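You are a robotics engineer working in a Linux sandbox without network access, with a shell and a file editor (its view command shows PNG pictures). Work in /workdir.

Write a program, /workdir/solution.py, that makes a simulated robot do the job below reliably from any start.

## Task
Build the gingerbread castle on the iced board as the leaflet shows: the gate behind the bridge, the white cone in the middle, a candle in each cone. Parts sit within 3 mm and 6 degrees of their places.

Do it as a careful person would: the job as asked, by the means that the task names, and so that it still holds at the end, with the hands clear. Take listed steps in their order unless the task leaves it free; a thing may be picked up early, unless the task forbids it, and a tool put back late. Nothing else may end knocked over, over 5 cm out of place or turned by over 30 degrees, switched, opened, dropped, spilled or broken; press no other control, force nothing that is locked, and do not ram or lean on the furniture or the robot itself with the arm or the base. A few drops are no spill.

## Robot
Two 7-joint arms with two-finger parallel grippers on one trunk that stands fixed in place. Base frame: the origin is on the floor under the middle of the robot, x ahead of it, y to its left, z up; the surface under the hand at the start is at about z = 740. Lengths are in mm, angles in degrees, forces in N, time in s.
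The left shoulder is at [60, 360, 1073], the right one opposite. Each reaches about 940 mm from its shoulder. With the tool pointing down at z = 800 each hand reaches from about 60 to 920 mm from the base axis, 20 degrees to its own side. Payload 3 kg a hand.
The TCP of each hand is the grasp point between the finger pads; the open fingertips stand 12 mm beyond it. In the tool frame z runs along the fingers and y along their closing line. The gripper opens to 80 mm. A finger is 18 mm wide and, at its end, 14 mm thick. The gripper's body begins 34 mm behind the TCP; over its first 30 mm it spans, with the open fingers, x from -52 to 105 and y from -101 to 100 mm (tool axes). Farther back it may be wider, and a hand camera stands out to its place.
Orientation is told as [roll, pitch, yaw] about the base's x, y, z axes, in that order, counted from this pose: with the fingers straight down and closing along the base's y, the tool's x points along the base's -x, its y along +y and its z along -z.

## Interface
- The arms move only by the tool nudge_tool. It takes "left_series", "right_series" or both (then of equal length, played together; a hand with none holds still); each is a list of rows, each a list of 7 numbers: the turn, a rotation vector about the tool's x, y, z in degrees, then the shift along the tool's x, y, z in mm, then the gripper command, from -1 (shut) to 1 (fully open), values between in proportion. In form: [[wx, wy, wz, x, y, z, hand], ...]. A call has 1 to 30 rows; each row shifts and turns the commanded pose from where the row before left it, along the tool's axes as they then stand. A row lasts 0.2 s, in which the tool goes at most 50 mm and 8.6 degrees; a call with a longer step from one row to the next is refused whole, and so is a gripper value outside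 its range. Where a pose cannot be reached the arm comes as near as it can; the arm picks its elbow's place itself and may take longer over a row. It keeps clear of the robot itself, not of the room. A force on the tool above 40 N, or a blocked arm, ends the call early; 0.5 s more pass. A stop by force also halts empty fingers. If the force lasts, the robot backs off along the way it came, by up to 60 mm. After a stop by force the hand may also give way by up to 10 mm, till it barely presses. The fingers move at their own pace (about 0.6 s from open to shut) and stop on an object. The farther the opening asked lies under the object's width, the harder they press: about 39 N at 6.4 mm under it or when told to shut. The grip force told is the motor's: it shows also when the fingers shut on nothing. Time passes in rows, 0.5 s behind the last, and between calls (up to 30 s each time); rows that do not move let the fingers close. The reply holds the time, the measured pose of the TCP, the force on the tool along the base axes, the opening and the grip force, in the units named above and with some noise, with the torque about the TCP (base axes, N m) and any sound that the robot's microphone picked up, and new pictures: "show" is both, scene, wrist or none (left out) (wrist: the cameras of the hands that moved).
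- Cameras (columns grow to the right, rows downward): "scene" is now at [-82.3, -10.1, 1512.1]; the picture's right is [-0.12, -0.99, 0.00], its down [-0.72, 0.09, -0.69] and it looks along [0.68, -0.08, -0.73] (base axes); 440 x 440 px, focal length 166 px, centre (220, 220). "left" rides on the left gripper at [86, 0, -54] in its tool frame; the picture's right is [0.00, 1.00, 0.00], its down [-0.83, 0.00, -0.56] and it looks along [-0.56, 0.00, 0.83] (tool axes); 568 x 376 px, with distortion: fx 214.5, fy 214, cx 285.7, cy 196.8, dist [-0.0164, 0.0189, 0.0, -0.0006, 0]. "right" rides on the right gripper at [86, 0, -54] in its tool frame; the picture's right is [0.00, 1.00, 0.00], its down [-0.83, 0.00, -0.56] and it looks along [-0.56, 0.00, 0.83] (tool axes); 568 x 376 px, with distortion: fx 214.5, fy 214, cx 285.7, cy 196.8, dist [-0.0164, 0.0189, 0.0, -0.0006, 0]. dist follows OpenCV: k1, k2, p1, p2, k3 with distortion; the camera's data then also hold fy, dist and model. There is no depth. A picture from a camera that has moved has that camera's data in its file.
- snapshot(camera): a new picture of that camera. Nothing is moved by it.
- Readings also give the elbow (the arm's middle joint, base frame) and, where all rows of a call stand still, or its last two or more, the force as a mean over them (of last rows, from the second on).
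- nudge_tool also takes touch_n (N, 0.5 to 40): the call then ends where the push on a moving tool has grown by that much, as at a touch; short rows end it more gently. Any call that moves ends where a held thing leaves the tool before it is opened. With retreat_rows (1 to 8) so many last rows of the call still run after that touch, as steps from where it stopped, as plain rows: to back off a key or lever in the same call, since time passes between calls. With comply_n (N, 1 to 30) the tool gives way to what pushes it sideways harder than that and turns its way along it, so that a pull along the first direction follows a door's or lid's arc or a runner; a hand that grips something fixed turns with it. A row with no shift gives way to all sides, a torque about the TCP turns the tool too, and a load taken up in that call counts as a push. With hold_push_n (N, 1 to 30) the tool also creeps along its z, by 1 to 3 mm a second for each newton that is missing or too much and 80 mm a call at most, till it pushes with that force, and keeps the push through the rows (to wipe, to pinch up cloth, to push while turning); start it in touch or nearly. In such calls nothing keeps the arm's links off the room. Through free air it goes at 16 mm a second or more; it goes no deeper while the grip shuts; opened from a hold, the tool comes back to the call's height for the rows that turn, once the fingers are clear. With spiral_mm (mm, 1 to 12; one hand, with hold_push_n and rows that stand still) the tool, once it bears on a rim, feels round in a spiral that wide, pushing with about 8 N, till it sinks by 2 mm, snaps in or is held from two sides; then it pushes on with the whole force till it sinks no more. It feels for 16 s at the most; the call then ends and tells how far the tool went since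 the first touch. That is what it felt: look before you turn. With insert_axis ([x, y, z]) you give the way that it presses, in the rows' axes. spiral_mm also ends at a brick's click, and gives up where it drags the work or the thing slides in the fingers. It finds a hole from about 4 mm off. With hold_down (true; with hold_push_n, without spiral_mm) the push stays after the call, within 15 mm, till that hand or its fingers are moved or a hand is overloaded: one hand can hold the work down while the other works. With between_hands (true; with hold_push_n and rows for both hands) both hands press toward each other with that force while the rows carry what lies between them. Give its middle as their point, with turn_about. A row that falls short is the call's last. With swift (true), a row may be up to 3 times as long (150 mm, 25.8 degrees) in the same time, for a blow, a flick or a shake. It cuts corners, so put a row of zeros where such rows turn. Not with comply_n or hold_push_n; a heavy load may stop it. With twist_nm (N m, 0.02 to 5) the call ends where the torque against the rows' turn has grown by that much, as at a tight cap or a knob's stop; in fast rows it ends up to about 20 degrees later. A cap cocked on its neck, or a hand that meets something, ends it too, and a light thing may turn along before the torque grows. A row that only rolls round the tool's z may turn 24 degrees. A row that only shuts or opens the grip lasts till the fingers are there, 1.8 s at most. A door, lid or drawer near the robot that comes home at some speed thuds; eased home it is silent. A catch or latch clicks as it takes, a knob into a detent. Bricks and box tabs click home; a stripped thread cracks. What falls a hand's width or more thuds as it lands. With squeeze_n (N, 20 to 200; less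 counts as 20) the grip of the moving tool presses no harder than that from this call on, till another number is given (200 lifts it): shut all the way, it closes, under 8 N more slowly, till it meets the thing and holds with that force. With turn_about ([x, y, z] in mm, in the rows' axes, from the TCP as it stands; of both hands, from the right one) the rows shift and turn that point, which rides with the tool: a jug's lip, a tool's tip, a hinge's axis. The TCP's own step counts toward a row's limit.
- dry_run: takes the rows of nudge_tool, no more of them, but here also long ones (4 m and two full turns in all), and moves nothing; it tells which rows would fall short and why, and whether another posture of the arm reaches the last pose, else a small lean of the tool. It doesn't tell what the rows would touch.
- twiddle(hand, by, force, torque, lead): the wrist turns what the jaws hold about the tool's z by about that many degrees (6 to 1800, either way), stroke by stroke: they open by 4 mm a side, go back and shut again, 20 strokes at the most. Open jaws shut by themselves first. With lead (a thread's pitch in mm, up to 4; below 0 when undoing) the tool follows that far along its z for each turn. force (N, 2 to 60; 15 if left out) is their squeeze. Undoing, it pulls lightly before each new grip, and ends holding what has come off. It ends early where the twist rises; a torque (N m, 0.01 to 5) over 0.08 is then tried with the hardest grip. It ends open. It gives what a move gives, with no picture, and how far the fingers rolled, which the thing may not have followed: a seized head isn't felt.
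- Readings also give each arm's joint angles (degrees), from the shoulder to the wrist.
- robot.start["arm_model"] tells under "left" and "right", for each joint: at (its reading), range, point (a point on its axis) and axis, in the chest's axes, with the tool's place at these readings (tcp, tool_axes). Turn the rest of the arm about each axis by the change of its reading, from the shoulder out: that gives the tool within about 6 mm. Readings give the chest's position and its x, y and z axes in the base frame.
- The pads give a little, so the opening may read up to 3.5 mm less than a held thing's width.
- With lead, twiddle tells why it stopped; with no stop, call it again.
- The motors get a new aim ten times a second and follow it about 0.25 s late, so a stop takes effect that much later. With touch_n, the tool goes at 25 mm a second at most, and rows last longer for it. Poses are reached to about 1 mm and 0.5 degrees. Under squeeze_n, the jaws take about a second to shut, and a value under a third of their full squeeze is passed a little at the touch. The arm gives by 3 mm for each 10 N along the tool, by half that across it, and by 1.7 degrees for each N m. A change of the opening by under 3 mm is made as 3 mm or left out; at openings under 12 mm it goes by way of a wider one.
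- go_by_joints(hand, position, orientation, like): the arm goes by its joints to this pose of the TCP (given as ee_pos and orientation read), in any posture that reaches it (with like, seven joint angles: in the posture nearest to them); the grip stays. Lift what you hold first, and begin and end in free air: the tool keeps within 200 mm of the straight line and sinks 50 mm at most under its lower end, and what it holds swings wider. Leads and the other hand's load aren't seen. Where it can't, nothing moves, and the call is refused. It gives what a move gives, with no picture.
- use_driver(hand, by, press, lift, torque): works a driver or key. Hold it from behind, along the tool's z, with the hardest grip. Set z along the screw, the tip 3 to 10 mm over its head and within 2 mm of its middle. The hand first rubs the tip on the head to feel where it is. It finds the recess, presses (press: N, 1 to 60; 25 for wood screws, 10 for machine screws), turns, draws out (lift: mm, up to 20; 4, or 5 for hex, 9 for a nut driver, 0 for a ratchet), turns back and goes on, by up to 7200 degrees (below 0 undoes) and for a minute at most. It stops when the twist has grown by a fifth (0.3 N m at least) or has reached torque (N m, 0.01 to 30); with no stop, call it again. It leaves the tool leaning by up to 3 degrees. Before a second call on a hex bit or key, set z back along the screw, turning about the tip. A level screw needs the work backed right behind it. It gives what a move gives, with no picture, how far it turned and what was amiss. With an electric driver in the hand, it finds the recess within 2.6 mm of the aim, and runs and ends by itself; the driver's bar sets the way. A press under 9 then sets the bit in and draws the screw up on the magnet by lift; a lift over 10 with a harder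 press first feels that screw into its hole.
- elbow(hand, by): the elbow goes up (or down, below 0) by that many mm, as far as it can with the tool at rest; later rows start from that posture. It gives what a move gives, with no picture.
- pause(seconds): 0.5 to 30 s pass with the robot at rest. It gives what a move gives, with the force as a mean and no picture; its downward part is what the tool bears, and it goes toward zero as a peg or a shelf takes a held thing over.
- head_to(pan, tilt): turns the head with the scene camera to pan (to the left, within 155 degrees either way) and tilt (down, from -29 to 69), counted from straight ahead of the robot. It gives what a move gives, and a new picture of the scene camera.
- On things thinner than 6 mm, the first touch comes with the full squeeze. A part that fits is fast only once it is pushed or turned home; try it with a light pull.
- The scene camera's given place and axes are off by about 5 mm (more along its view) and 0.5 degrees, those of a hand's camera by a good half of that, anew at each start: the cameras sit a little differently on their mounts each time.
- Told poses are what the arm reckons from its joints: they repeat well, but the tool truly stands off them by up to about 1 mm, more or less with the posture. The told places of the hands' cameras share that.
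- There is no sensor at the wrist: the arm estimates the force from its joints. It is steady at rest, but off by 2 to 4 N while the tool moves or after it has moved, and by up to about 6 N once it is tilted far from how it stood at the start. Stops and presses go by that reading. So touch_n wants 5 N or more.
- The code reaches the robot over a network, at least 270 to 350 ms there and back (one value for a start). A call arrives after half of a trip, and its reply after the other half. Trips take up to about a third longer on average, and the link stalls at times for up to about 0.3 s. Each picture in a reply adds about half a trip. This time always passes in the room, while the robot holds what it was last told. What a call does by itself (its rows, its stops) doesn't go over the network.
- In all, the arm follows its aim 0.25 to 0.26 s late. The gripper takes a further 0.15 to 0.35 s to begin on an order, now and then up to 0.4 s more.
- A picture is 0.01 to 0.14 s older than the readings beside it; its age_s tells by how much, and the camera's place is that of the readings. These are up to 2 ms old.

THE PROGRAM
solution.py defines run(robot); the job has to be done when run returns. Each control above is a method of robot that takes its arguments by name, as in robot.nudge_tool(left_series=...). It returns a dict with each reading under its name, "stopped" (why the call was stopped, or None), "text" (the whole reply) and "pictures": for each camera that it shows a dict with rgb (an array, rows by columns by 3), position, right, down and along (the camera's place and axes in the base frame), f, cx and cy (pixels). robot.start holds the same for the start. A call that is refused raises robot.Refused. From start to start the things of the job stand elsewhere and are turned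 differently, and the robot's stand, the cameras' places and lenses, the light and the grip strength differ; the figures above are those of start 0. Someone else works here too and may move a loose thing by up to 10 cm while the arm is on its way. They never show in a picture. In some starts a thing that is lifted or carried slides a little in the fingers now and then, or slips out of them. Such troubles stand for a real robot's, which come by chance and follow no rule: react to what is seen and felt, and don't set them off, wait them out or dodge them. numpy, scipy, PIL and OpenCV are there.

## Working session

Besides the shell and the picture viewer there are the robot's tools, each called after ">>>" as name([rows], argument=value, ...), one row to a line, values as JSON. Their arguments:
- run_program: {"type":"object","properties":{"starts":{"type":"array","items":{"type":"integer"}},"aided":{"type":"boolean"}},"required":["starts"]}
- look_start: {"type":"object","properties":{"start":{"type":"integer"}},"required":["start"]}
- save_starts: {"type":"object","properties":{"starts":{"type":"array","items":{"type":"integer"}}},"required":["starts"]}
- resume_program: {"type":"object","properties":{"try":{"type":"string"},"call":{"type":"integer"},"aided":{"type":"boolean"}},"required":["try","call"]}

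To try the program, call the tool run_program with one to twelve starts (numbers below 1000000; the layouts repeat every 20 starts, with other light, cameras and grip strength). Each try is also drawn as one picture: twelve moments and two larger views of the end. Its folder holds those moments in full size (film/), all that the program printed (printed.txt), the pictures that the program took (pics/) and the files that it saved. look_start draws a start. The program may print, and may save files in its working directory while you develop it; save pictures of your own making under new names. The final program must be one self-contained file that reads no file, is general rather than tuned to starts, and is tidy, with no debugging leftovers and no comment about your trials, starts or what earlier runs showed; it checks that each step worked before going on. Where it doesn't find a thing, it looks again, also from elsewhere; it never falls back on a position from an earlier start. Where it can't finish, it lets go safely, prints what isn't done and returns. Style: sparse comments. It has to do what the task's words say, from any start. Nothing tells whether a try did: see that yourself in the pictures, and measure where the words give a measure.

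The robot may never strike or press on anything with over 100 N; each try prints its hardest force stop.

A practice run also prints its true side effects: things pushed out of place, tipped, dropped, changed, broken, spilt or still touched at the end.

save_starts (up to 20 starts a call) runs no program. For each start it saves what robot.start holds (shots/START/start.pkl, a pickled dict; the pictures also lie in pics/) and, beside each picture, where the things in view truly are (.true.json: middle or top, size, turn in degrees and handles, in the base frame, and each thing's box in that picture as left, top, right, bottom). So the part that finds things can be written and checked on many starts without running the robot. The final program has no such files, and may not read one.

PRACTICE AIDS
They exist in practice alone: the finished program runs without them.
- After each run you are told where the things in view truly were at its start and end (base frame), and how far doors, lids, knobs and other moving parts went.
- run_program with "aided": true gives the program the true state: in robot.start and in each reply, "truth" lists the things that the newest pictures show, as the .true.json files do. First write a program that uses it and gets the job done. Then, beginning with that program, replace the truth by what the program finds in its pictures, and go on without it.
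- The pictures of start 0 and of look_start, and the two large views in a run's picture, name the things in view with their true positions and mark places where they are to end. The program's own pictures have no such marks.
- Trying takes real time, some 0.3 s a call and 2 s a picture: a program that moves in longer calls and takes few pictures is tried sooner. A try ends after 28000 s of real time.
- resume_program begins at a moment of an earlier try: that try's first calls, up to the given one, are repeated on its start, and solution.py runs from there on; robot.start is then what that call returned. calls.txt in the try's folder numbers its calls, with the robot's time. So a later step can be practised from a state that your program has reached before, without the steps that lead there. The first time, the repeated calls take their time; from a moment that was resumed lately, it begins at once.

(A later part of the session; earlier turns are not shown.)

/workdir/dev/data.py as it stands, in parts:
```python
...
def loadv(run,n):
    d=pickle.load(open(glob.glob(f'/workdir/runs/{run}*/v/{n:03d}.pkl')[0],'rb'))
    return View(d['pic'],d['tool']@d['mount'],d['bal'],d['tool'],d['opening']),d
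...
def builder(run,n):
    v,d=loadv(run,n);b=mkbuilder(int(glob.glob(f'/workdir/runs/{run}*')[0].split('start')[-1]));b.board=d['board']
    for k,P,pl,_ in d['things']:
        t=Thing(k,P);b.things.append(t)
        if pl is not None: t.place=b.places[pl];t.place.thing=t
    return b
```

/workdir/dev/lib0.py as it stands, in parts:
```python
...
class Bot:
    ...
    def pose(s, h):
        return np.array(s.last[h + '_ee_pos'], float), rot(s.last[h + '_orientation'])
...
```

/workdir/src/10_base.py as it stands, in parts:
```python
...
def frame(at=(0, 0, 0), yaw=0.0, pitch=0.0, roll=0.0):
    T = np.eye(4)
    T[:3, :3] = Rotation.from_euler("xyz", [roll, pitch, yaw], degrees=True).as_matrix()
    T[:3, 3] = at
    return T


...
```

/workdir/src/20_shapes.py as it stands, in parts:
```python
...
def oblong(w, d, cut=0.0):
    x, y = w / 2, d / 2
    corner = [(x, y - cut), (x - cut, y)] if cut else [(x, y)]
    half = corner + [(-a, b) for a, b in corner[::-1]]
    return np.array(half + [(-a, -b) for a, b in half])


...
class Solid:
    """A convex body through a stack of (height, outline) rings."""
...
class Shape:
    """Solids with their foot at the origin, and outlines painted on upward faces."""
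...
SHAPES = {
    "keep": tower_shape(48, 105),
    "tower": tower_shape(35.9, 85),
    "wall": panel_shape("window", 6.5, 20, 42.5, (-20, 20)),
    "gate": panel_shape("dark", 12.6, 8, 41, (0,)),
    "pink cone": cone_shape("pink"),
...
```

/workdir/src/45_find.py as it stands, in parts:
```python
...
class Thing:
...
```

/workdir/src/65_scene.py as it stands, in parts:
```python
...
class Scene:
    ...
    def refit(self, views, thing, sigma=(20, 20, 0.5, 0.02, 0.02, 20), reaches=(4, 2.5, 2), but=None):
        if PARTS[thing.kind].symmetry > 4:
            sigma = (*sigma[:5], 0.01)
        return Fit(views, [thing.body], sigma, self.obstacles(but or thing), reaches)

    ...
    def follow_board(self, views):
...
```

View /workdir/dev/a.png

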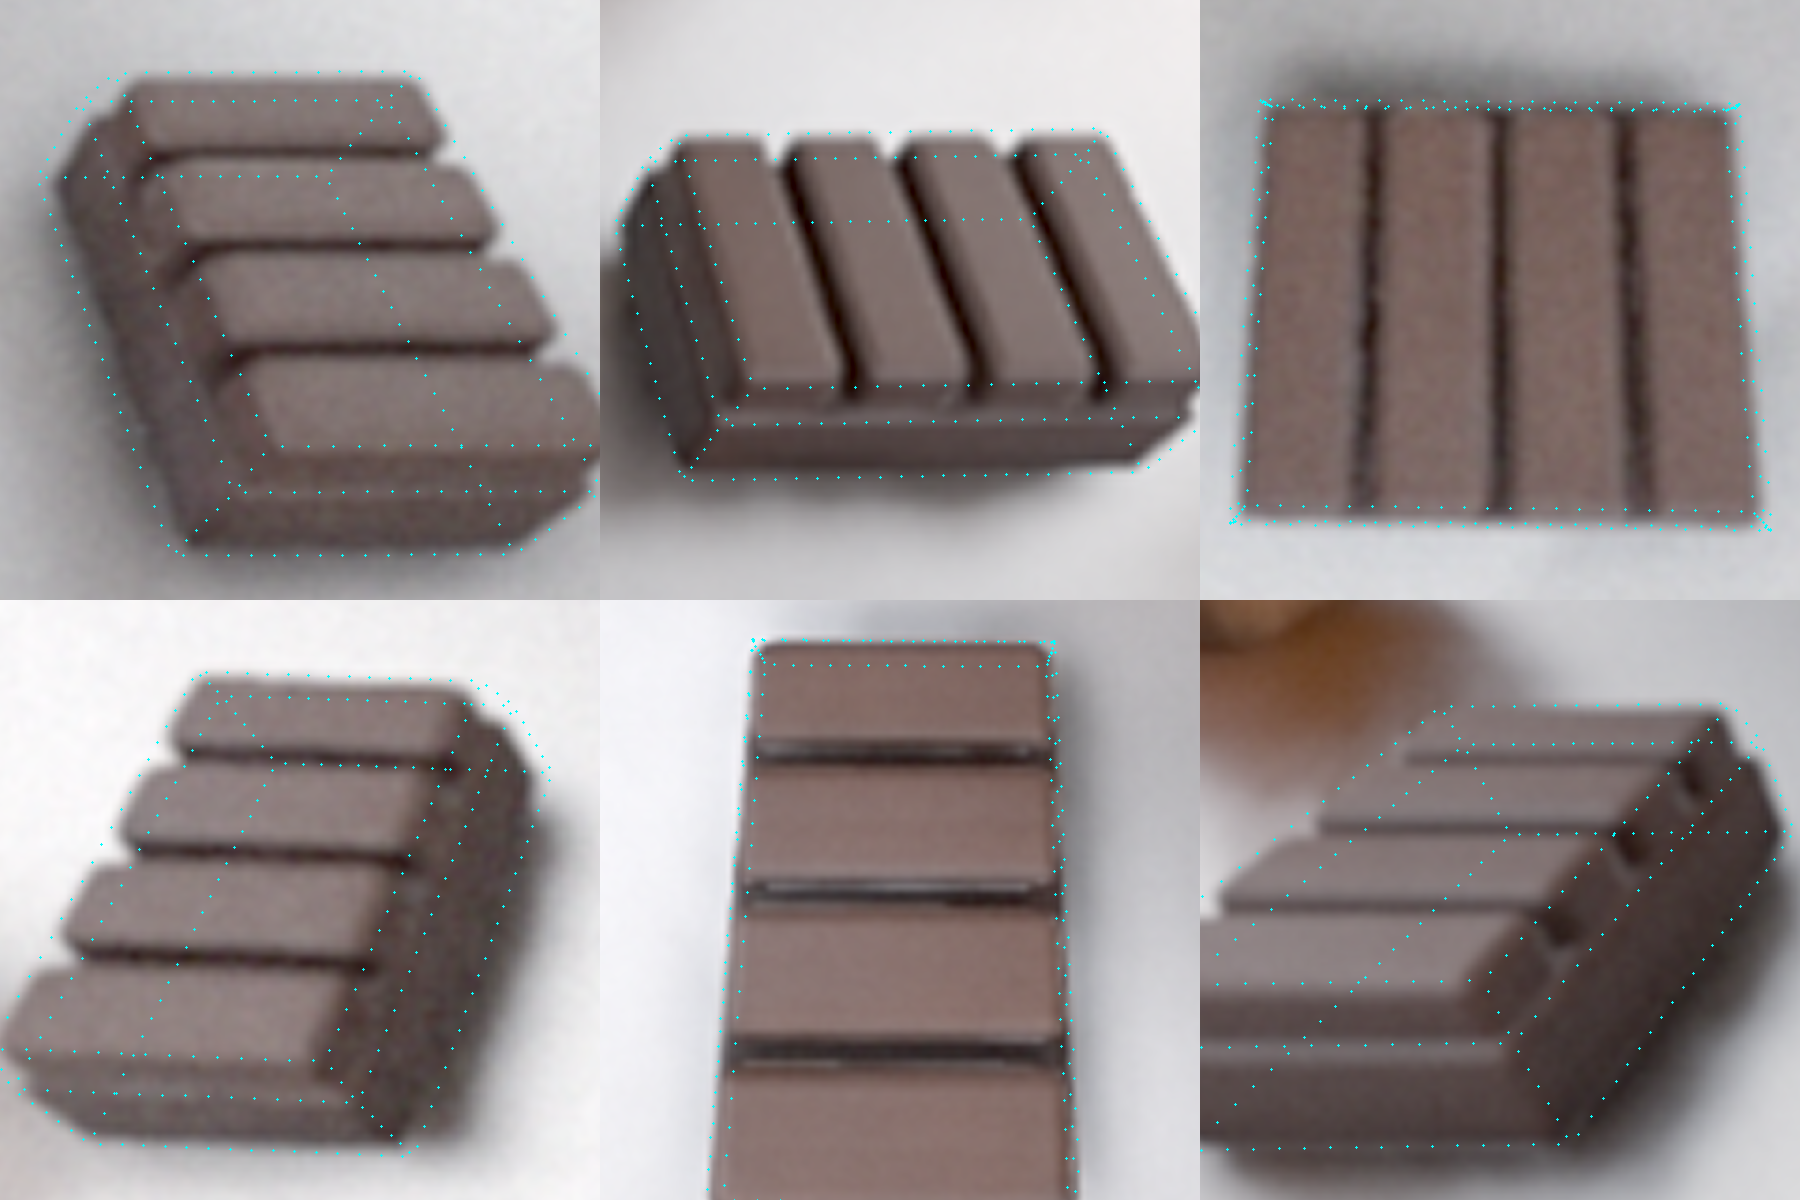

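```bash
cd /workdir && cat > dev/t.py <<'E'
exec(open('/workdir/dev/data.py').read())
import itertools
for name,sh in (('old',SHAPES['bridge']),('new',Shape([Solid("dark", [(0, oblong(29.4, 43.4)), (10.5, oblong(29.4, 43.4)), (15.7, oblong(27.6, 41))], step=2)]))):
  SHAPES['bridge']=sh;print(name)
  for run,n0,ns in (('010_start34',94,(95,96,97)),('010_start34',94,(98,99,100)),('010_start37',107,(108,109,110)),('010_start39',0,0),('010_start28',0,0),('010_start20',0,0)):
    if not n0: N=len(glob.glob(f'runs/{run}/v/*'));ns=(N-5,N-4,N-3);n0=ns[0]
    b=builder(run,n0);views=[loadv(run,n)[0] for n in ns];b.follow_board(views)
    th=[t for t in b.things if t.kind=='bridge'][0];th.pose=b.board@th.place.pose
    H=[frame(),frame((0,-1.5,3),roll=-8),frame((0,1.5,3),roll=8),frame((0,0,6))]
    F=[b.refit(views,Thing(th.kind,th.pose@h),(.7,.7,.5,1,1,1),(3,2),th) for h in H]
    print(run,' '.join('%3d/%.2f %s'%(f.support,f.share,f.shift[[1,2,3]].round(1)) for f in F))
E
python3 dev/t.py
```

```text
old
010_start34  61/0.49 [-0.1  0.  -0.1] 124/0.67 [-0.9 -0.3  0.1]  65/0.42 [-0.7  0.   0.1] 109/0.49 [-1.7 -0.2  0.2]
010_start34  83/0.59 [-1.7  0.1  0.5] 117/0.68 [-0.9 -0.3  0.2]  84/0.53 [-1.3  0.2  0.3] 101/0.45 [-0.8 -0.2  0.3]
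010_start37  49/0.36 [-0.1  0.1 -0.1]  98/0.53 [-1.2 -0.3  0.4]  47/0.30 [-0.   0.1 -0.1]  68/0.31 [-0.9 -0.2  0.3]
010_start39  81/0.62 [-0.1  0.1  0. ]  99/0.61 [ 0.7 -0.1 -0. ]  84/0.66 [ 0.  -0.1 -0. ]  91/0.43 [ 0.5 -0.2 -0.2]
010_start28  78/0.61 [-0.6 -0.   0.2]  86/0.54 [ 0.2 -0.1 -0.1]  81/0.53 [-0.9 -0.   0.3]  78/0.38 [-0.7 -0.1  0.2]
010_start20  92/0.71 [-0.2 -0.1  0. ] 102/0.64 [ 0.2 -0.2  0.1]  78/0.61 [-0.2 -0.1  0. ] 100/0.48 [-0.2 -0.1  0.1]
new
010_start34  54/0.46 [-0.1  0.1 -0.1] 122/0.67 [-1.1 -0.1  0.2]  56/0.38 [-0.4  0.   0.1]  99/0.45 [-1.6 -0.2  0.2]
010_start34  74/0.55 [-1.8  0.2  0.6] 115/0.67 [-1.2 -0.1  0.2]  79/0.52 [-1.6  0.3  0.3] 101/0.46 [-0.9 -0.1  0.3]
010_start37  40/0.30 [-0.1  0.1 -0.1]  94/0.52 [-1.5 -0.1  0.4]  41/0.28 [-0.   0.1 -0.1]  65/0.30 [-0.7 -0.1  0.2]
010_start39  75/0.60 [-0.3  0.1  0.1]  98/0.61 [ 0.4 -0.1  0. ]  84/0.60 [-0.2  0.   0.1]  95/0.46 [ 0.3 -0.2 -0.1]
010_start28  73/0.59 [-0.7  0.1  0.2]  89/0.57 [-0.  -0.1  0. ]  80/0.53 [-0.9  0.   0.2]  83/0.41 [-1.  -0.1  0.3]
010_start20  86/0.68 [-0.2  0.1  0.1] 103/0.65 [ 0.  -0.1  0.1]  81/0.59 [-0.  -0.1 -0.1] 103/0.50 [-0.4 -0.1  0.1]
```

```bash
cd /workdir && wc -l src/*.py dev/*.py && cat src/10_base.py src/20_shapes.py
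```

```text
   102 src/10_base.py
   186 src/20_shapes.py
   120 src/30_view.py
   105 src/40_fit.py
   194 src/45_find.py
   124 src/50_arm.py
   142 src/60_plan.py
   271 src/65_scene.py
   210 src/70_build.py
    59 dev/calib0.py
    39 dev/calib1.py
    39 dev/cam.py
    39 dev/col.py
    60 dev/data.py
    42 dev/dims.py
    19 dev/e1.py
    23 dev/e2.py
    70 dev/e3.py
    22 dev/e4.py
   521 dev/elbow_exp.py
    24 dev/err.py
    85 dev/hook.py
    36 dev/lib0.py
    16 dev/meas.py
    38 dev/plansim.py
     8 dev/show.py
    11 dev/t.py
    18 dev/t2.py
    10 dev/tab.py
    18 dev/v.py
  2651 total
"""Builds the gingerbread castle, guided by the hand cameras. Lengths in mm, angles in degrees."""
import collections
import contextlib
import dataclasses
import functools
import itertools

import cv2
import numpy as np
from scipy import ndimage
from scipy.spatial.transform import Rotation

TABLE = 740.0
TRAY = TABLE + 4
ICING = TABLE + 18
CRUISE = TABLE + 250
UP = np.array([0.0, 0.0, 1.0])
TOOL_DOWN = np.diag([-1.0, 1.0, -1.0, 1.0])
LENS = np.array([86.0, 0.0, -54.0])
LENS_AXIS = np.array([-0.56, 0.0, 0.83])
SIDE = {"left": 1, "right": -1}


class Trouble(Exception):
    """A step did not work; it may be tried again after a new look."""


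# ---------------------------------------------------------------- frames

def frame(at=(0, 0, 0), yaw=0.0, pitch=0.0, roll=0.0):
    T = np.eye(4)
    T[:3, :3] = Rotation.from_euler("xyz", [roll, pitch, yaw], degrees=True).as_matrix()
    T[:3, 3] = at
    return T


def twist(v):
    """The frame of a shift v[:3] and a rotation vector v[3:]."""
    T = np.eye(4)
    T[:3, :3] = cv2.Rodrigues(np.radians(np.asarray(v[3:], float)))[0]
    T[:3, 3] = v[:3]
    return T


def untwist(T):
    return np.r_[T[:3, 3], Rotation.from_matrix(T[:3, :3]).as_rotvec(degrees=True)]


def inverse(T):
    out = np.eye(4)
    out[:3, :3] = T[:3, :3].T
    out[:3, 3] = -T[:3, :3].T @ T[:3, 3]
    return out


def apply(T, points):
    return np.asarray(points, float) @ T[:3, :3].T + T[:3, 3]


def shifted(T, by):
    out = T.copy()
    out[:3, 3] += by
    return out


def at_height(T, z):
    return shifted(T, UP * (z - T[2, 3]))


def unit(v):
    return v / (np.linalg.norm(v, axis=-1, keepdims=True) + 1e-12)


def wrap(angle):
    return (angle + 180) % 360 - 180


def heading(v):
    return np.degrees(np.arctan2(v[1], v[0]))


def angle_between(a, b):
    return np.degrees(np.arccos(np.clip(np.dot(unit(a), unit(b)), -1, 1)))


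def tilt(T):
    return angle_between(T[:3, 2], UP)


def upright(T, z):
    return frame((*T[:2, 3], z), heading(T[:3, 0]))


def tool_pose(at, yaw=0.0, pitch=0.0):
    return frame(at, yaw, pitch) @ TOOL_DOWN


def camera_pose(target, distance, yaw, pitch):
    """The tool pose from which the hand camera looks at target."""
    T = tool_pose(target, yaw, pitch)
    return shifted(T, -T[:3, :3] @ (LENS + LENS_AXIS * distance))


# ---------------------------------------------------------------- shapes

def oblong(w, d, cut=0.0):
    x, y = w / 2, d / 2
    corner = [(x, y - cut), (x - cut, y)] if cut else [(x, y)]
    half = corner + [(-a, b) for a, b in corner[::-1]]
    return np.array(half + [(-a, -b) for a, b in half])


def circle(r, n=28):
    a = np.arange(n) * 2 * np.pi / n
    return r * np.c_[np.cos(a), np.sin(a)]


def along(a, b, step):
    n = max(1, int(round(np.linalg.norm(b - a) / step)))
    return a + ((np.arange(n) + 0.5) / n)[:, None] * (b - a)


class Solid:
    """A convex body through a stack of (height, outline) rings."""

    def __init__(self, colour, rings, at=(0, 0, 0), step=3.0):
        self.colour = colour
        V = np.array([np.c_[o, np.full(len(o), z)] for z, o in rings]) + at
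        side = unit(np.cross(np.roll(V, -1, 1)[:-1] - V[:-1], V[1:] - V[:-1]))
        cap = np.broadcast_to(UP, V[:1].shape)
        faces = np.concatenate([-cap, side, cap])
        self.corners = V.reshape(-1, 3)
        self.normals = np.unique(faces.reshape(-1, 3).round(5), axis=0)
        self.offsets = (self.corners @ self.normals.T).max(0)
        self.middle = self.corners.mean(0)
        self.radius = np.linalg.norm(self.corners - self.middle, axis=1).max()
        edges = []
        for k, i in np.ndindex(V.shape[:2]):
            ends = [(V[k, (i + 1) % V.shape[1]], faces[k, i])]
            if k + 1 < len(V):
                ends.append((V[k + 1, i], side[k, i - 1]))
            for end, other in ends:
                if np.linalg.norm(end - V[k, i]) > 1.4:
                    edges += [(p, unit(end - V[k, i]), faces[k + 1, i], other)
                              for p in along(V[k, i], end, step)]
        self.edges = np.array(edges)
        self.girth = -2 * self.distance(self.middle)
        box = np.random.default_rng(0).uniform(self.corners.min(0), self.corners.max(0), (400, 3))
        self.inner = box[self.distance(box) < -self.girth / 6][:100]

    def distance(self, points):
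        return (points @ self.normals.T - self.offsets).max(-1)

    def hides(self, eye, points, grow):
        ray = points - eye
        length = np.linalg.norm(ray, axis=1)
        to = self.middle - eye
        hidden = to @ to - (ray @ to / length) ** 2 < (self.radius + 2) ** 2
        if not hidden.any():
            return hidden
        rate = ray[hidden] @ self.normals.T
        t = (self.offsets + grow - self.normals @ eye) / np.where(abs(rate) < 1e-9, 1e-9, rate)
        enter = np.where(rate < 0, t, 0).max(1)
        leave = np.where(rate >= 0, t, 9).min(1)
        hidden[hidden] = (enter < leave) & (enter < 1 - 3 / length[hidden])
        return hidden


def block(colour, w, d, z0, z1, at=(0, 0, 0), step=3.0):
    return Solid(colour, [(z0, oblong(w, d)), (z1, oblong(w, d))], at, step)


def turned(colour, profile, n=28, step=2.0):
    return Solid(colour, [(z, circle(r, n)) for z, r in profile], step=step)


class Shape:
    """Solids with their foot at the origin, and outlines painted on upward faces."""

    def __init__(self, solids, painted=()):
        self.solids = solids
        self.edges = np.vstack([s.edges for s in solids] + [e for _, e in painted])
        self.corners = np.vstack([s.corners for s in solids] or [self.edges[:, 0]])
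        self.height = self.corners[:, 2].max()
        self.middle = (self.corners.min(0) + self.corners.max(0)) / 2
        self.radius = np.linalg.norm(self.corners - self.middle, axis=1).max()
        self.colours = np.array([s.colour for s in solids for _ in s.edges] + [c for c, e in painted for _ in e])
        self.painted = np.arange(len(self.edges)) >= sum(len(s.edges) for s in solids)

    def distance(self, pose, points):
        local = apply(inverse(pose), points)
        return np.min([s.distance(local) for s in self.solids], axis=0)

    def hides(self, pose, eye, points, grow):
        back = inverse(pose)
        eye, points = apply(back, eye), apply(back, points)
        hidden = np.zeros(len(points), bool)
        if (unit(points - eye) @ (self.middle - eye) > 0).any():
            for solid in self.solids:
                hidden |= solid.hides(eye, points, grow)
        return hidden


def rim(w, d, at, radius, side):
    """The border of a patch with round corners, for the icing inside it (side 1) or round it (side -1)."""
    arcs = np.radians(np.arange(0, 360, 90)[:, None] + np.linspace(0, 90, 4))
    centres = oblong(w - 2 * radius, d - 2 * radius)
    points = (centres[:, None] + radius * np.stack([np.cos(arcs), np.sin(arcs)], -1)).reshape(-1, 2)
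    points = np.c_[points, np.zeros(len(points))] + at
    edges = [(p, unit(b - a), UP, side * np.cross(unit(b - a), UP))
             for a, b in zip(points, np.roll(points, -1, 0)) if np.linalg.norm(b - a) > 2
             for p in along(a, b, 3 if side < 0 else 8)]
    return "icing", np.array(edges)


def pad_shape(opening):
    """The borders of the dark finger pads in the tool frame."""
    edges = []
    for s in (1, -1):
        for a, b, face, out in (((9, 9.5, -3), (9, 9.5, 8), (1, 0, 0), (0, 1, 0)),
                                ((9, 1, 9.7), (9, 8, 9.7), (1, 0, 0), (0, 0, 1))):
            a, b = (np.array([a, b]) + (0, opening / 2, 0)) * (1, s, 1)
            edges += [(p, unit(b - a), face, np.multiply(out, (1, s, 1))) for p in along(a, b, 0.7)]
    return Shape([], [("pad", np.array(edges))])


def tower_shape(w, h):
    body = Solid("crust", [(z, oblong(w - less, w - less, 1)) for z, less in ((0, 1.2), (0.9, 0), (h - 1.3, 0), (h, 2.6))])
    return Shape([body, turned("white", [(h, 10.5), (h + 6, 10.5), (h + 8, 8.4)])])


def panel_shape(colour, half, foot, top, centres):
    """A panel with arches of that colour painted on both faces."""
    solids = [block("crust", 99, 5.8, 0, 57.8, step=2)]
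    solids += [block("crust", 9.8, 5.8, 57.8, 65.8, (x, 0, 0), 2) for x in (-33, -11, 11, 33)]
    arch = np.vstack([[(half, foot)], circle(half, 12)[:7] + (0, top - half), [(-half, foot)]])
    edges = []
    for x, side in itertools.product(centres, (1, -1)):
        points = np.insert(arch + (x, 0), 1, 2.9 * side, axis=1)
        edges += [(p, unit(b - a), (0, side, 0), np.cross((0, -1, 0), unit(a - b)))
                  for a, b in zip(points, points[1:]) for p in along(a, b, 1.5)]
    return Shape(solids, [(colour, np.array(edges))])


def cone_shape(band):
    return Shape([turned("wafer", [(12.7, 15.3), (49.2, 6.9)]), turned(band, [(0, 16.1), (12.7, 16.1)])])


@functools.lru_cache(None)
def hand_shape(opening, whole=True):
    """The hand in the tool frame: the whole of it, or the part that its camera sees."""
    solids = [block("", 38, 202, -100, -36, step=7)]
    if whole:
        solids += [block("", 64, 64, -200, -95, step=9), block("", 26, 42, -83, -43, (-40, 0, 0), 5),
                   Solid("", [(-85, oblong(4, 28) + (93, 0)), (-66, oblong(38, 28) + (93, 0)),
                              (-48, oblong(4, 28) + (92, 0))], step=5),
                   Solid("", [(-100, oblong(4, 14) + (30, 0)), (-89, oblong(30, 14) + (38, 0)),
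                              (-70, oblong(4, 14) + (82, 0))], step=6)]
    for s in (1, -1):
        def section(w, inner, outer):
            return oblong(w, outer - inner) + (0, s * (opening + inner + outer) / 2)
        solids += [Solid("", [(-9, section(18, 0, 14)), (9.5, section(18, 0, 12))]),
                   Solid("", [(-24, section(20, 14, 26)), (-8, section(18, 7, 14))]),
                   Solid("", [(-36, section(21, 11, 27)), (-23, section(20, 13, 26))])]
    return Shape(solids)


# The castle's frame lies on the icing over the middle pocket; the bridge is on its -y side.
SPAN = 62.0
POCKET_DEPTH = 6.0
BRIDGE_AT = np.array([0.0, -91.0, 0.0])
CORNERS = [np.array([x * SPAN, y * SPAN, 0]) for x, y in ((-1, -1), (1, -1), (1, 1), (-1, 1))]
POCKETS = [(37.7, 37.7, c) for c in CORNERS] + [(49.7, 49.7, np.zeros(3)), (32, 46, BRIDGE_AT)]
MOATS = [(75.6, 21, np.array([x, -95.3, 0])) for x in (-54.4, 54.4)]
BOARD_MIDDLE = np.array([0.0, -21.9, 0.0])
BOARD = Shape([block("", 199.6, 235.4, -POCKET_DEPTH, 0, BOARD_MIDDLE, 6)],
              [rim(199.6, 235.4, BOARD_MIDDLE, 8, 1)]
              + [rim(*p, 1, -1) for p in POCKETS] + [rim(*m, 6, -1) for m in MOATS])
SHAPES = {
    "keep": tower_shape(48, 105),
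    "tower": tower_shape(35.9, 85),
    "wall": panel_shape("window", 6.5, 20, 42.5, (-20, 20)),
    "gate": panel_shape("dark", 12.6, 8, 41, (0,)),
    "pink cone": cone_shape("pink"),
    "white cone": cone_shape("white"),
    "bridge": Shape([Solid("dark", [(0, oblong(29.8, 44)), (11, oblong(29.8, 44)), (16.1, oblong(28.2, 41.5))], step=2)]),
    "candle": Shape([turned("blue", [(0, 2.95), (53.2, 2.95), (56, 2)], 12, 1.5)]),
}
```

```bash
cd /workdir && cat src/30_view.py src/40_fit.py
```

```text
# ---------------------------------------------------------------- pictures

GREEN = np.array([-0.29, -0.51])
NEUTRAL = (np.zeros(2), 135.0)


def chroma(rgb):
    level = np.log(rgb + 10)
    return level[..., 0] - level[..., 1], level[..., 2] - level[..., 1]


def ramp(x, none, full):
    return np.clip((x - none) / (full - none), 0, 1)


def colours(rgb, balance):
    """How far each pixel has each of the colours, from 0 to 1."""
    cast, level = balance
    red, blue = chroma(rgb)
    red, blue, light = red - cast[0], blue - cast[1], rgb.mean(-1) / level
    tint = np.hypot(red, blue)
    green = ramp(red, -0.06, -0.18) * ramp(blue, -0.1, -0.3)
    return {
        "green": green,
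        "icing": green * ramp(light, 0.35, 0.6),
        "blue": ramp(blue - red, 0.15, 0.4) * ramp(red, 0.05, -0.1),
        "crust": ramp(red, 0.25, 0.36) * ramp(blue, -0.1, -0.22) * ramp(light, 1.35, 1.1),
        "wafer": ramp(blue, -0.12, -0.42) * ramp(red, -0.05, 0.08) * ramp(red, 0.42, 0.32),
        "pink": ramp(red + blue, 0.25, 0.45) * ramp(blue, -0.05, 0.05),
        "cocoa": ramp(light, 0.75, 0.55) * ramp(red, 0.06, 0.15) * ramp(blue, -0.22, -0.13) * ramp(blue, 0.14, 0.06),
        "dark": ramp(light, 0.8, 0.5) * ramp(red, -0.12, 0.04),
        "white": ramp(tint, 0.2, 0.1) * ramp(light, 0.7, 1.0),
        "window": ramp(blue, -0.55, -0.7) * ramp(red, 0.0, 0.1),
        "pad": ramp(light, 0.95, 0.6) * ramp(tint, 0.3, 0.2),
    }


def lookup(image, pixels):
    """Interpolated values of an image at pixels; zero outside it."""
    flat = pixels.reshape(-1, 2).astype(np.float32)
    rows = np.zeros((-(-max(len(flat), 1) // 512) * 512, 2), np.float32)
    rows[:len(flat)] = flat
    values = cv2.remap(image, rows.reshape(-1, 512, 2), None, cv2.INTER_LINEAR)
    return values.reshape(len(rows), -1)[:len(flat)].reshape(pixels.shape[:-1] + image.shape[2:])


class View:
    """A picture, the pose of its camera and the hand that shows in it."""

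    def __init__(self, picture, pose, balance=NEUTRAL, tool=None, opening=None):
        self.rgb = np.asarray(picture["rgb"], np.float32)
        self.light = (self.rgb / 255) ** 2.2
        self.size = np.array(self.rgb.shape[1::-1])
        self.focal = np.array([picture["f"], picture.get("fy", picture["f"])])
        self.centre = np.array([picture["cx"], picture["cy"]]) - 0.5
        self.dist = np.asarray(picture.get("dist", np.zeros(5)), float)
        self.pose, self.tool, self.opening = pose, tool, opening
        self.hand = [] if tool is None else [(hand_shape(round(opening), False), tool)]
        self.set_balance(balance)

    def set_balance(self, balance):
        self.balance = balance
        self.maps = {k: np.float32(m) for k, m in colours(cv2.GaussianBlur(self.rgb, (0, 0), 0.6), balance).items()}

    def filled(self, colour):
        """How far each pixel looks like the inside of a body with that outline colour."""
        own = np.maximum(self.maps["cocoa" if colour == "dark" else colour], self.maps["window"] * (colour == "crust"))
        return ramp(own, 0.55, 0.8) if colour == "wafer" else ramp(own, 0.15, 0.5)

    @property
    def eye(self):
        return self.pose[:3, 3]

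    def project(self, points):
        """Pixels of world points; those out of the lens's field land far outside the picture."""
        P = (points - self.eye) @ self.pose[:3, :3]
        depth = np.maximum(P[..., 2], 1e-3)
        x, y = np.clip(P[..., 0] / depth, -2, 2), np.clip(P[..., 1] / depth, -2, 2)
        k1, k2, p1, p2, k3 = self.dist
        r = x * x + y * y
        gain = 1 + r * (k1 + r * (k2 + r * k3))
        u = x * gain + 2 * p1 * x * y + p2 * (r + 2 * x * x)
        v = y * gain + 2 * p2 * x * y + p1 * (r + 2 * y * y)
        return np.stack([u, v], -1) * self.focal + self.centre

    def on_level(self, pixels, z):
        """Where the rays of these pixels meet the height z."""
        flat = (np.asarray(pixels, float) - self.centre) / self.focal
        flat = cv2.undistortPoints(flat[:, None], np.eye(3), self.dist)[:, 0]
        ray = np.c_[flat, np.ones(len(flat))] @ self.pose[:3, :3].T
        return self.eye + ray * ((z - self.eye[2]) / np.minimum(ray[:, 2], -1e-3))[:, None]

    def inside(self, pixels, margin=0):
        return ((pixels >= margin) & (pixels <= self.size - 1 - margin)).all(-1)

    def blind(self, others):
        """The pixels that the hand and these shapes cover."""
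        mask = np.zeros(self.rgb.shape[:2], np.uint8)
        for shape, pose in [*self.hand, *others]:
            for solid in shape.solids:
                points = apply(pose, solid.edges[:, 0])
                points = points[(points - self.eye) @ self.pose[:3, 2] > 5]
                if len(points):
                    cv2.fillConvexPoly(mask, cv2.convexHull(np.int32(self.project(points).round())), 1)
        return cv2.dilate(mask, np.ones((3, 3), np.uint8))

    def sees(self, points, others=(), margin=2):
        seen = self.inside(self.project(points), margin)
        for shape, pose in others:
            seen[seen] = ~shape.hides(pose, self.eye, points[seen], 1.0)
        return seen


def told_pose(picture):
    pose = np.eye(4)
    pose[:3, :3] = Rotation.from_matrix(np.c_[picture["right"], picture["down"], picture["along"]]).as_matrix()
    pose[:3, 3] = picture["position"]
    return pose


# ---------------------------------------------------------------- fitting shapes to pictures

def outline(view, shape, pose, others):
    """The points of the shape's outline that show in the view, their outward normals and colours."""
    eye = apply(inverse(pose), view.eye)
    at, tangent, first, second = shape.edges.transpose(1, 0, 2)
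    facing = [(unit(eye - at) * n).sum(1) for n in (first, second)]
    index = np.flatnonzero(np.where(shape.painted, facing[0] > 0.25, facing[0] * facing[1] < 0) & (shape.colours != ""))
    out = unit(np.cross(tangent[index], at[index] - eye))
    away = np.where(shape.painted[index, None], second[index], first[index] + second[index])
    out *= np.sign((out * away).sum(1))[:, None]
    points, colour = apply(pose, at[index]), shape.colours[index]
    pixel = np.linalg.norm(points - view.eye, axis=1, keepdims=True) / view.focal[0]
    beside = points + 1.5 * pixel * (out @ pose[:3, :3].T)
    keep = view.sees(points, others, 4) & view.sees(beside, others, 4)
    keep &= ~shape.hides(pose, view.eye, points, -0.3)
    for other, place in [(shape, pose), *others]:
        back = inverse(place)
        for solid in other.solids:
            same = keep & (colour == solid.colour)
            if same.any():
                far = apply(back, 4 * beside[same] - 3 * view.eye)
                keep[same] = ~solid.hides(apply(back, view.eye), far, 0)
    points, index = points[keep], index[keep]
    pixels = view.project(points)
    step = view.project(points + tangent[index] @ pose[:3, :3].T * 0.1) - pixels
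    normals = unit(step[:, ::-1] * (1, -1))
    normals *= np.sign((normals * (view.project(beside[keep]) - pixels)).sum(1))[:, None]
    return points, normals, colour[keep], np.clip(np.linalg.norm(step, axis=1) * 15, 0.05, 1)


def find_edges(view, pixels, normals, colour, reach):
    """Signed distances in pixels to where each point's colour ends, and how clear that edge is."""
    n = int(reach * 2)
    steps = np.arange(-n - 4, n + 5) / 2
    track = pixels[:, None] + normals[:, None] * steps[:, None]
    light, own = lookup(view.light, track), np.zeros(track.shape[:2])
    for c in set(colour):
        own[colour == c] = lookup(view.maps[c], track[colour == c])
    slope = sum(np.linalg.norm(d, axis=2) for d in (light[:, 4:] - light[:, :-4], light[:, 3:-1] - light[:, 1:-3]))
    before, here, after = slope[:, 1:-3], slope[:, 2:-2], slope[:, 3:-1]
    ends = np.clip(np.maximum(own[:, :-8], own[:, 1:-7]) - np.minimum(own[:, 8:], own[:, 7:-1]), 0, 1)
    contrast = here / np.sqrt(light[:, 4:-4].mean(2) + 0.005)
    clear = ends * ramp(contrast, 0.08, 0.55) * (here >= before) * (here > after)
    clear *= view.inside(track[:, :-8], 1) & view.inside(track[:, 8:], 1)
    rows, best = np.arange(len(pixels)), (clear * (1 - 0.6 * (steps[4:-4] / (reach + 1)) ** 2)).argmax(1)
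    a, b, c = before[rows, best], here[rows, best], after[rows, best]
    return steps[4:-4][best] + np.clip((c - a) / (4 * (2 * b - a - c) + 1e-6), -0.3, 0.3), clear[rows, best]


def motion_rates(points, gradient, about):
    """How an edge moves in the picture with each part of a twist in the frame about."""
    local = gradient @ about[:3, :3]
    return np.c_[local, np.radians(np.cross(apply(inverse(about), points), local))]


def measure(view, shape, pose, others, reach):
    """For the outline's points: pixels per mm of shift, gap to the edge, its weight, the outline's share."""
    points, normals, colour, share = outline(view, shape, pose, others)
    pixels = view.project(points)
    gap, clear = find_edges(view, pixels, normals, colour, reach)
    gradient = np.stack([((view.project(points + e) - pixels) * normals).sum(1) * 10 for e in np.eye(3) / 10], 1)
    return points, gradient, gap, clear * share, share


class Fit:
    """The motion that lays the outlines of bodies, pairs of shape and pose, on the edges in the views.

    sigma tells how far they may be off, along and round the axes of about (or of the first body).
    With lens_sigma, a twist common to the views' cameras is found too, also from the finger pads.
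    """

    def __init__(self, views, bodies, sigma, others, reaches, about=None, lens_sigma=None):
        about = bodies[0][1] if about is None else about
        prior = np.diag(1 / np.square([*sigma, *(lens_sigma or [1e-3] * 6)]))
        cameras, x, moved = [v.pose for v in views], np.zeros(12), bodies
        for reach in reaches:
            rows = []
            for view in views:
                for k, body in enumerate(moved):
                    around = [*view.hand, *others, *moved[:k], *moved[k + 1:]]
                    points, gradient, *rest = measure(view, *body, around, reach)
                    rows.append((np.c_[motion_rates(points, gradient, about @ twist(x[:6])),
                                       -motion_rates(points, gradient, view.pose)], *rest))
                if lens_sigma and reach < reaches[0]:
                    points, gradient, *rest = measure(view, pad_shape(view.opening), view.tool, [], 1.5 * reach)
                    rows.append((np.c_[np.zeros((len(points), 6)), -motion_rates(points, gradient, view.pose)], *rest))
            rates, gaps, weights, shares = map(np.concatenate, zip(*rows))
            step = np.zeros(12)
            for scale in np.geomspace(reach, max(0.4, reach / 6), 6):
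                w = weights / (1 + ((gaps - rates @ step) / scale) ** 2) ** 2
                grip = rates.T @ (rates * w[:, None]) + prior
                step = np.linalg.solve(grip, rates.T @ (w * gaps) - prior @ x)
            x += step
            moved = [(shape, about @ twist(x[:6]) @ inverse(about) @ pose) for shape, pose in bodies]
            if lens_sigma:
                for view, camera in zip(views, cameras):
                    view.pose = camera @ twist(x[6:])
        near = np.exp(-(gaps - rates @ step) ** 2 / 1.5) * np.minimum(shares, 2.5 * weights)
        self.pose, self.shift, self.lens = moved[0][1], x[:6], twist(x[6:])
        self.doubt = np.sqrt(np.diag(np.linalg.inv(grip)))[:6]
        self.extent, self.support = shares.sum(), near.sum()
        self.share = self.support / (self.extent + 3)
```

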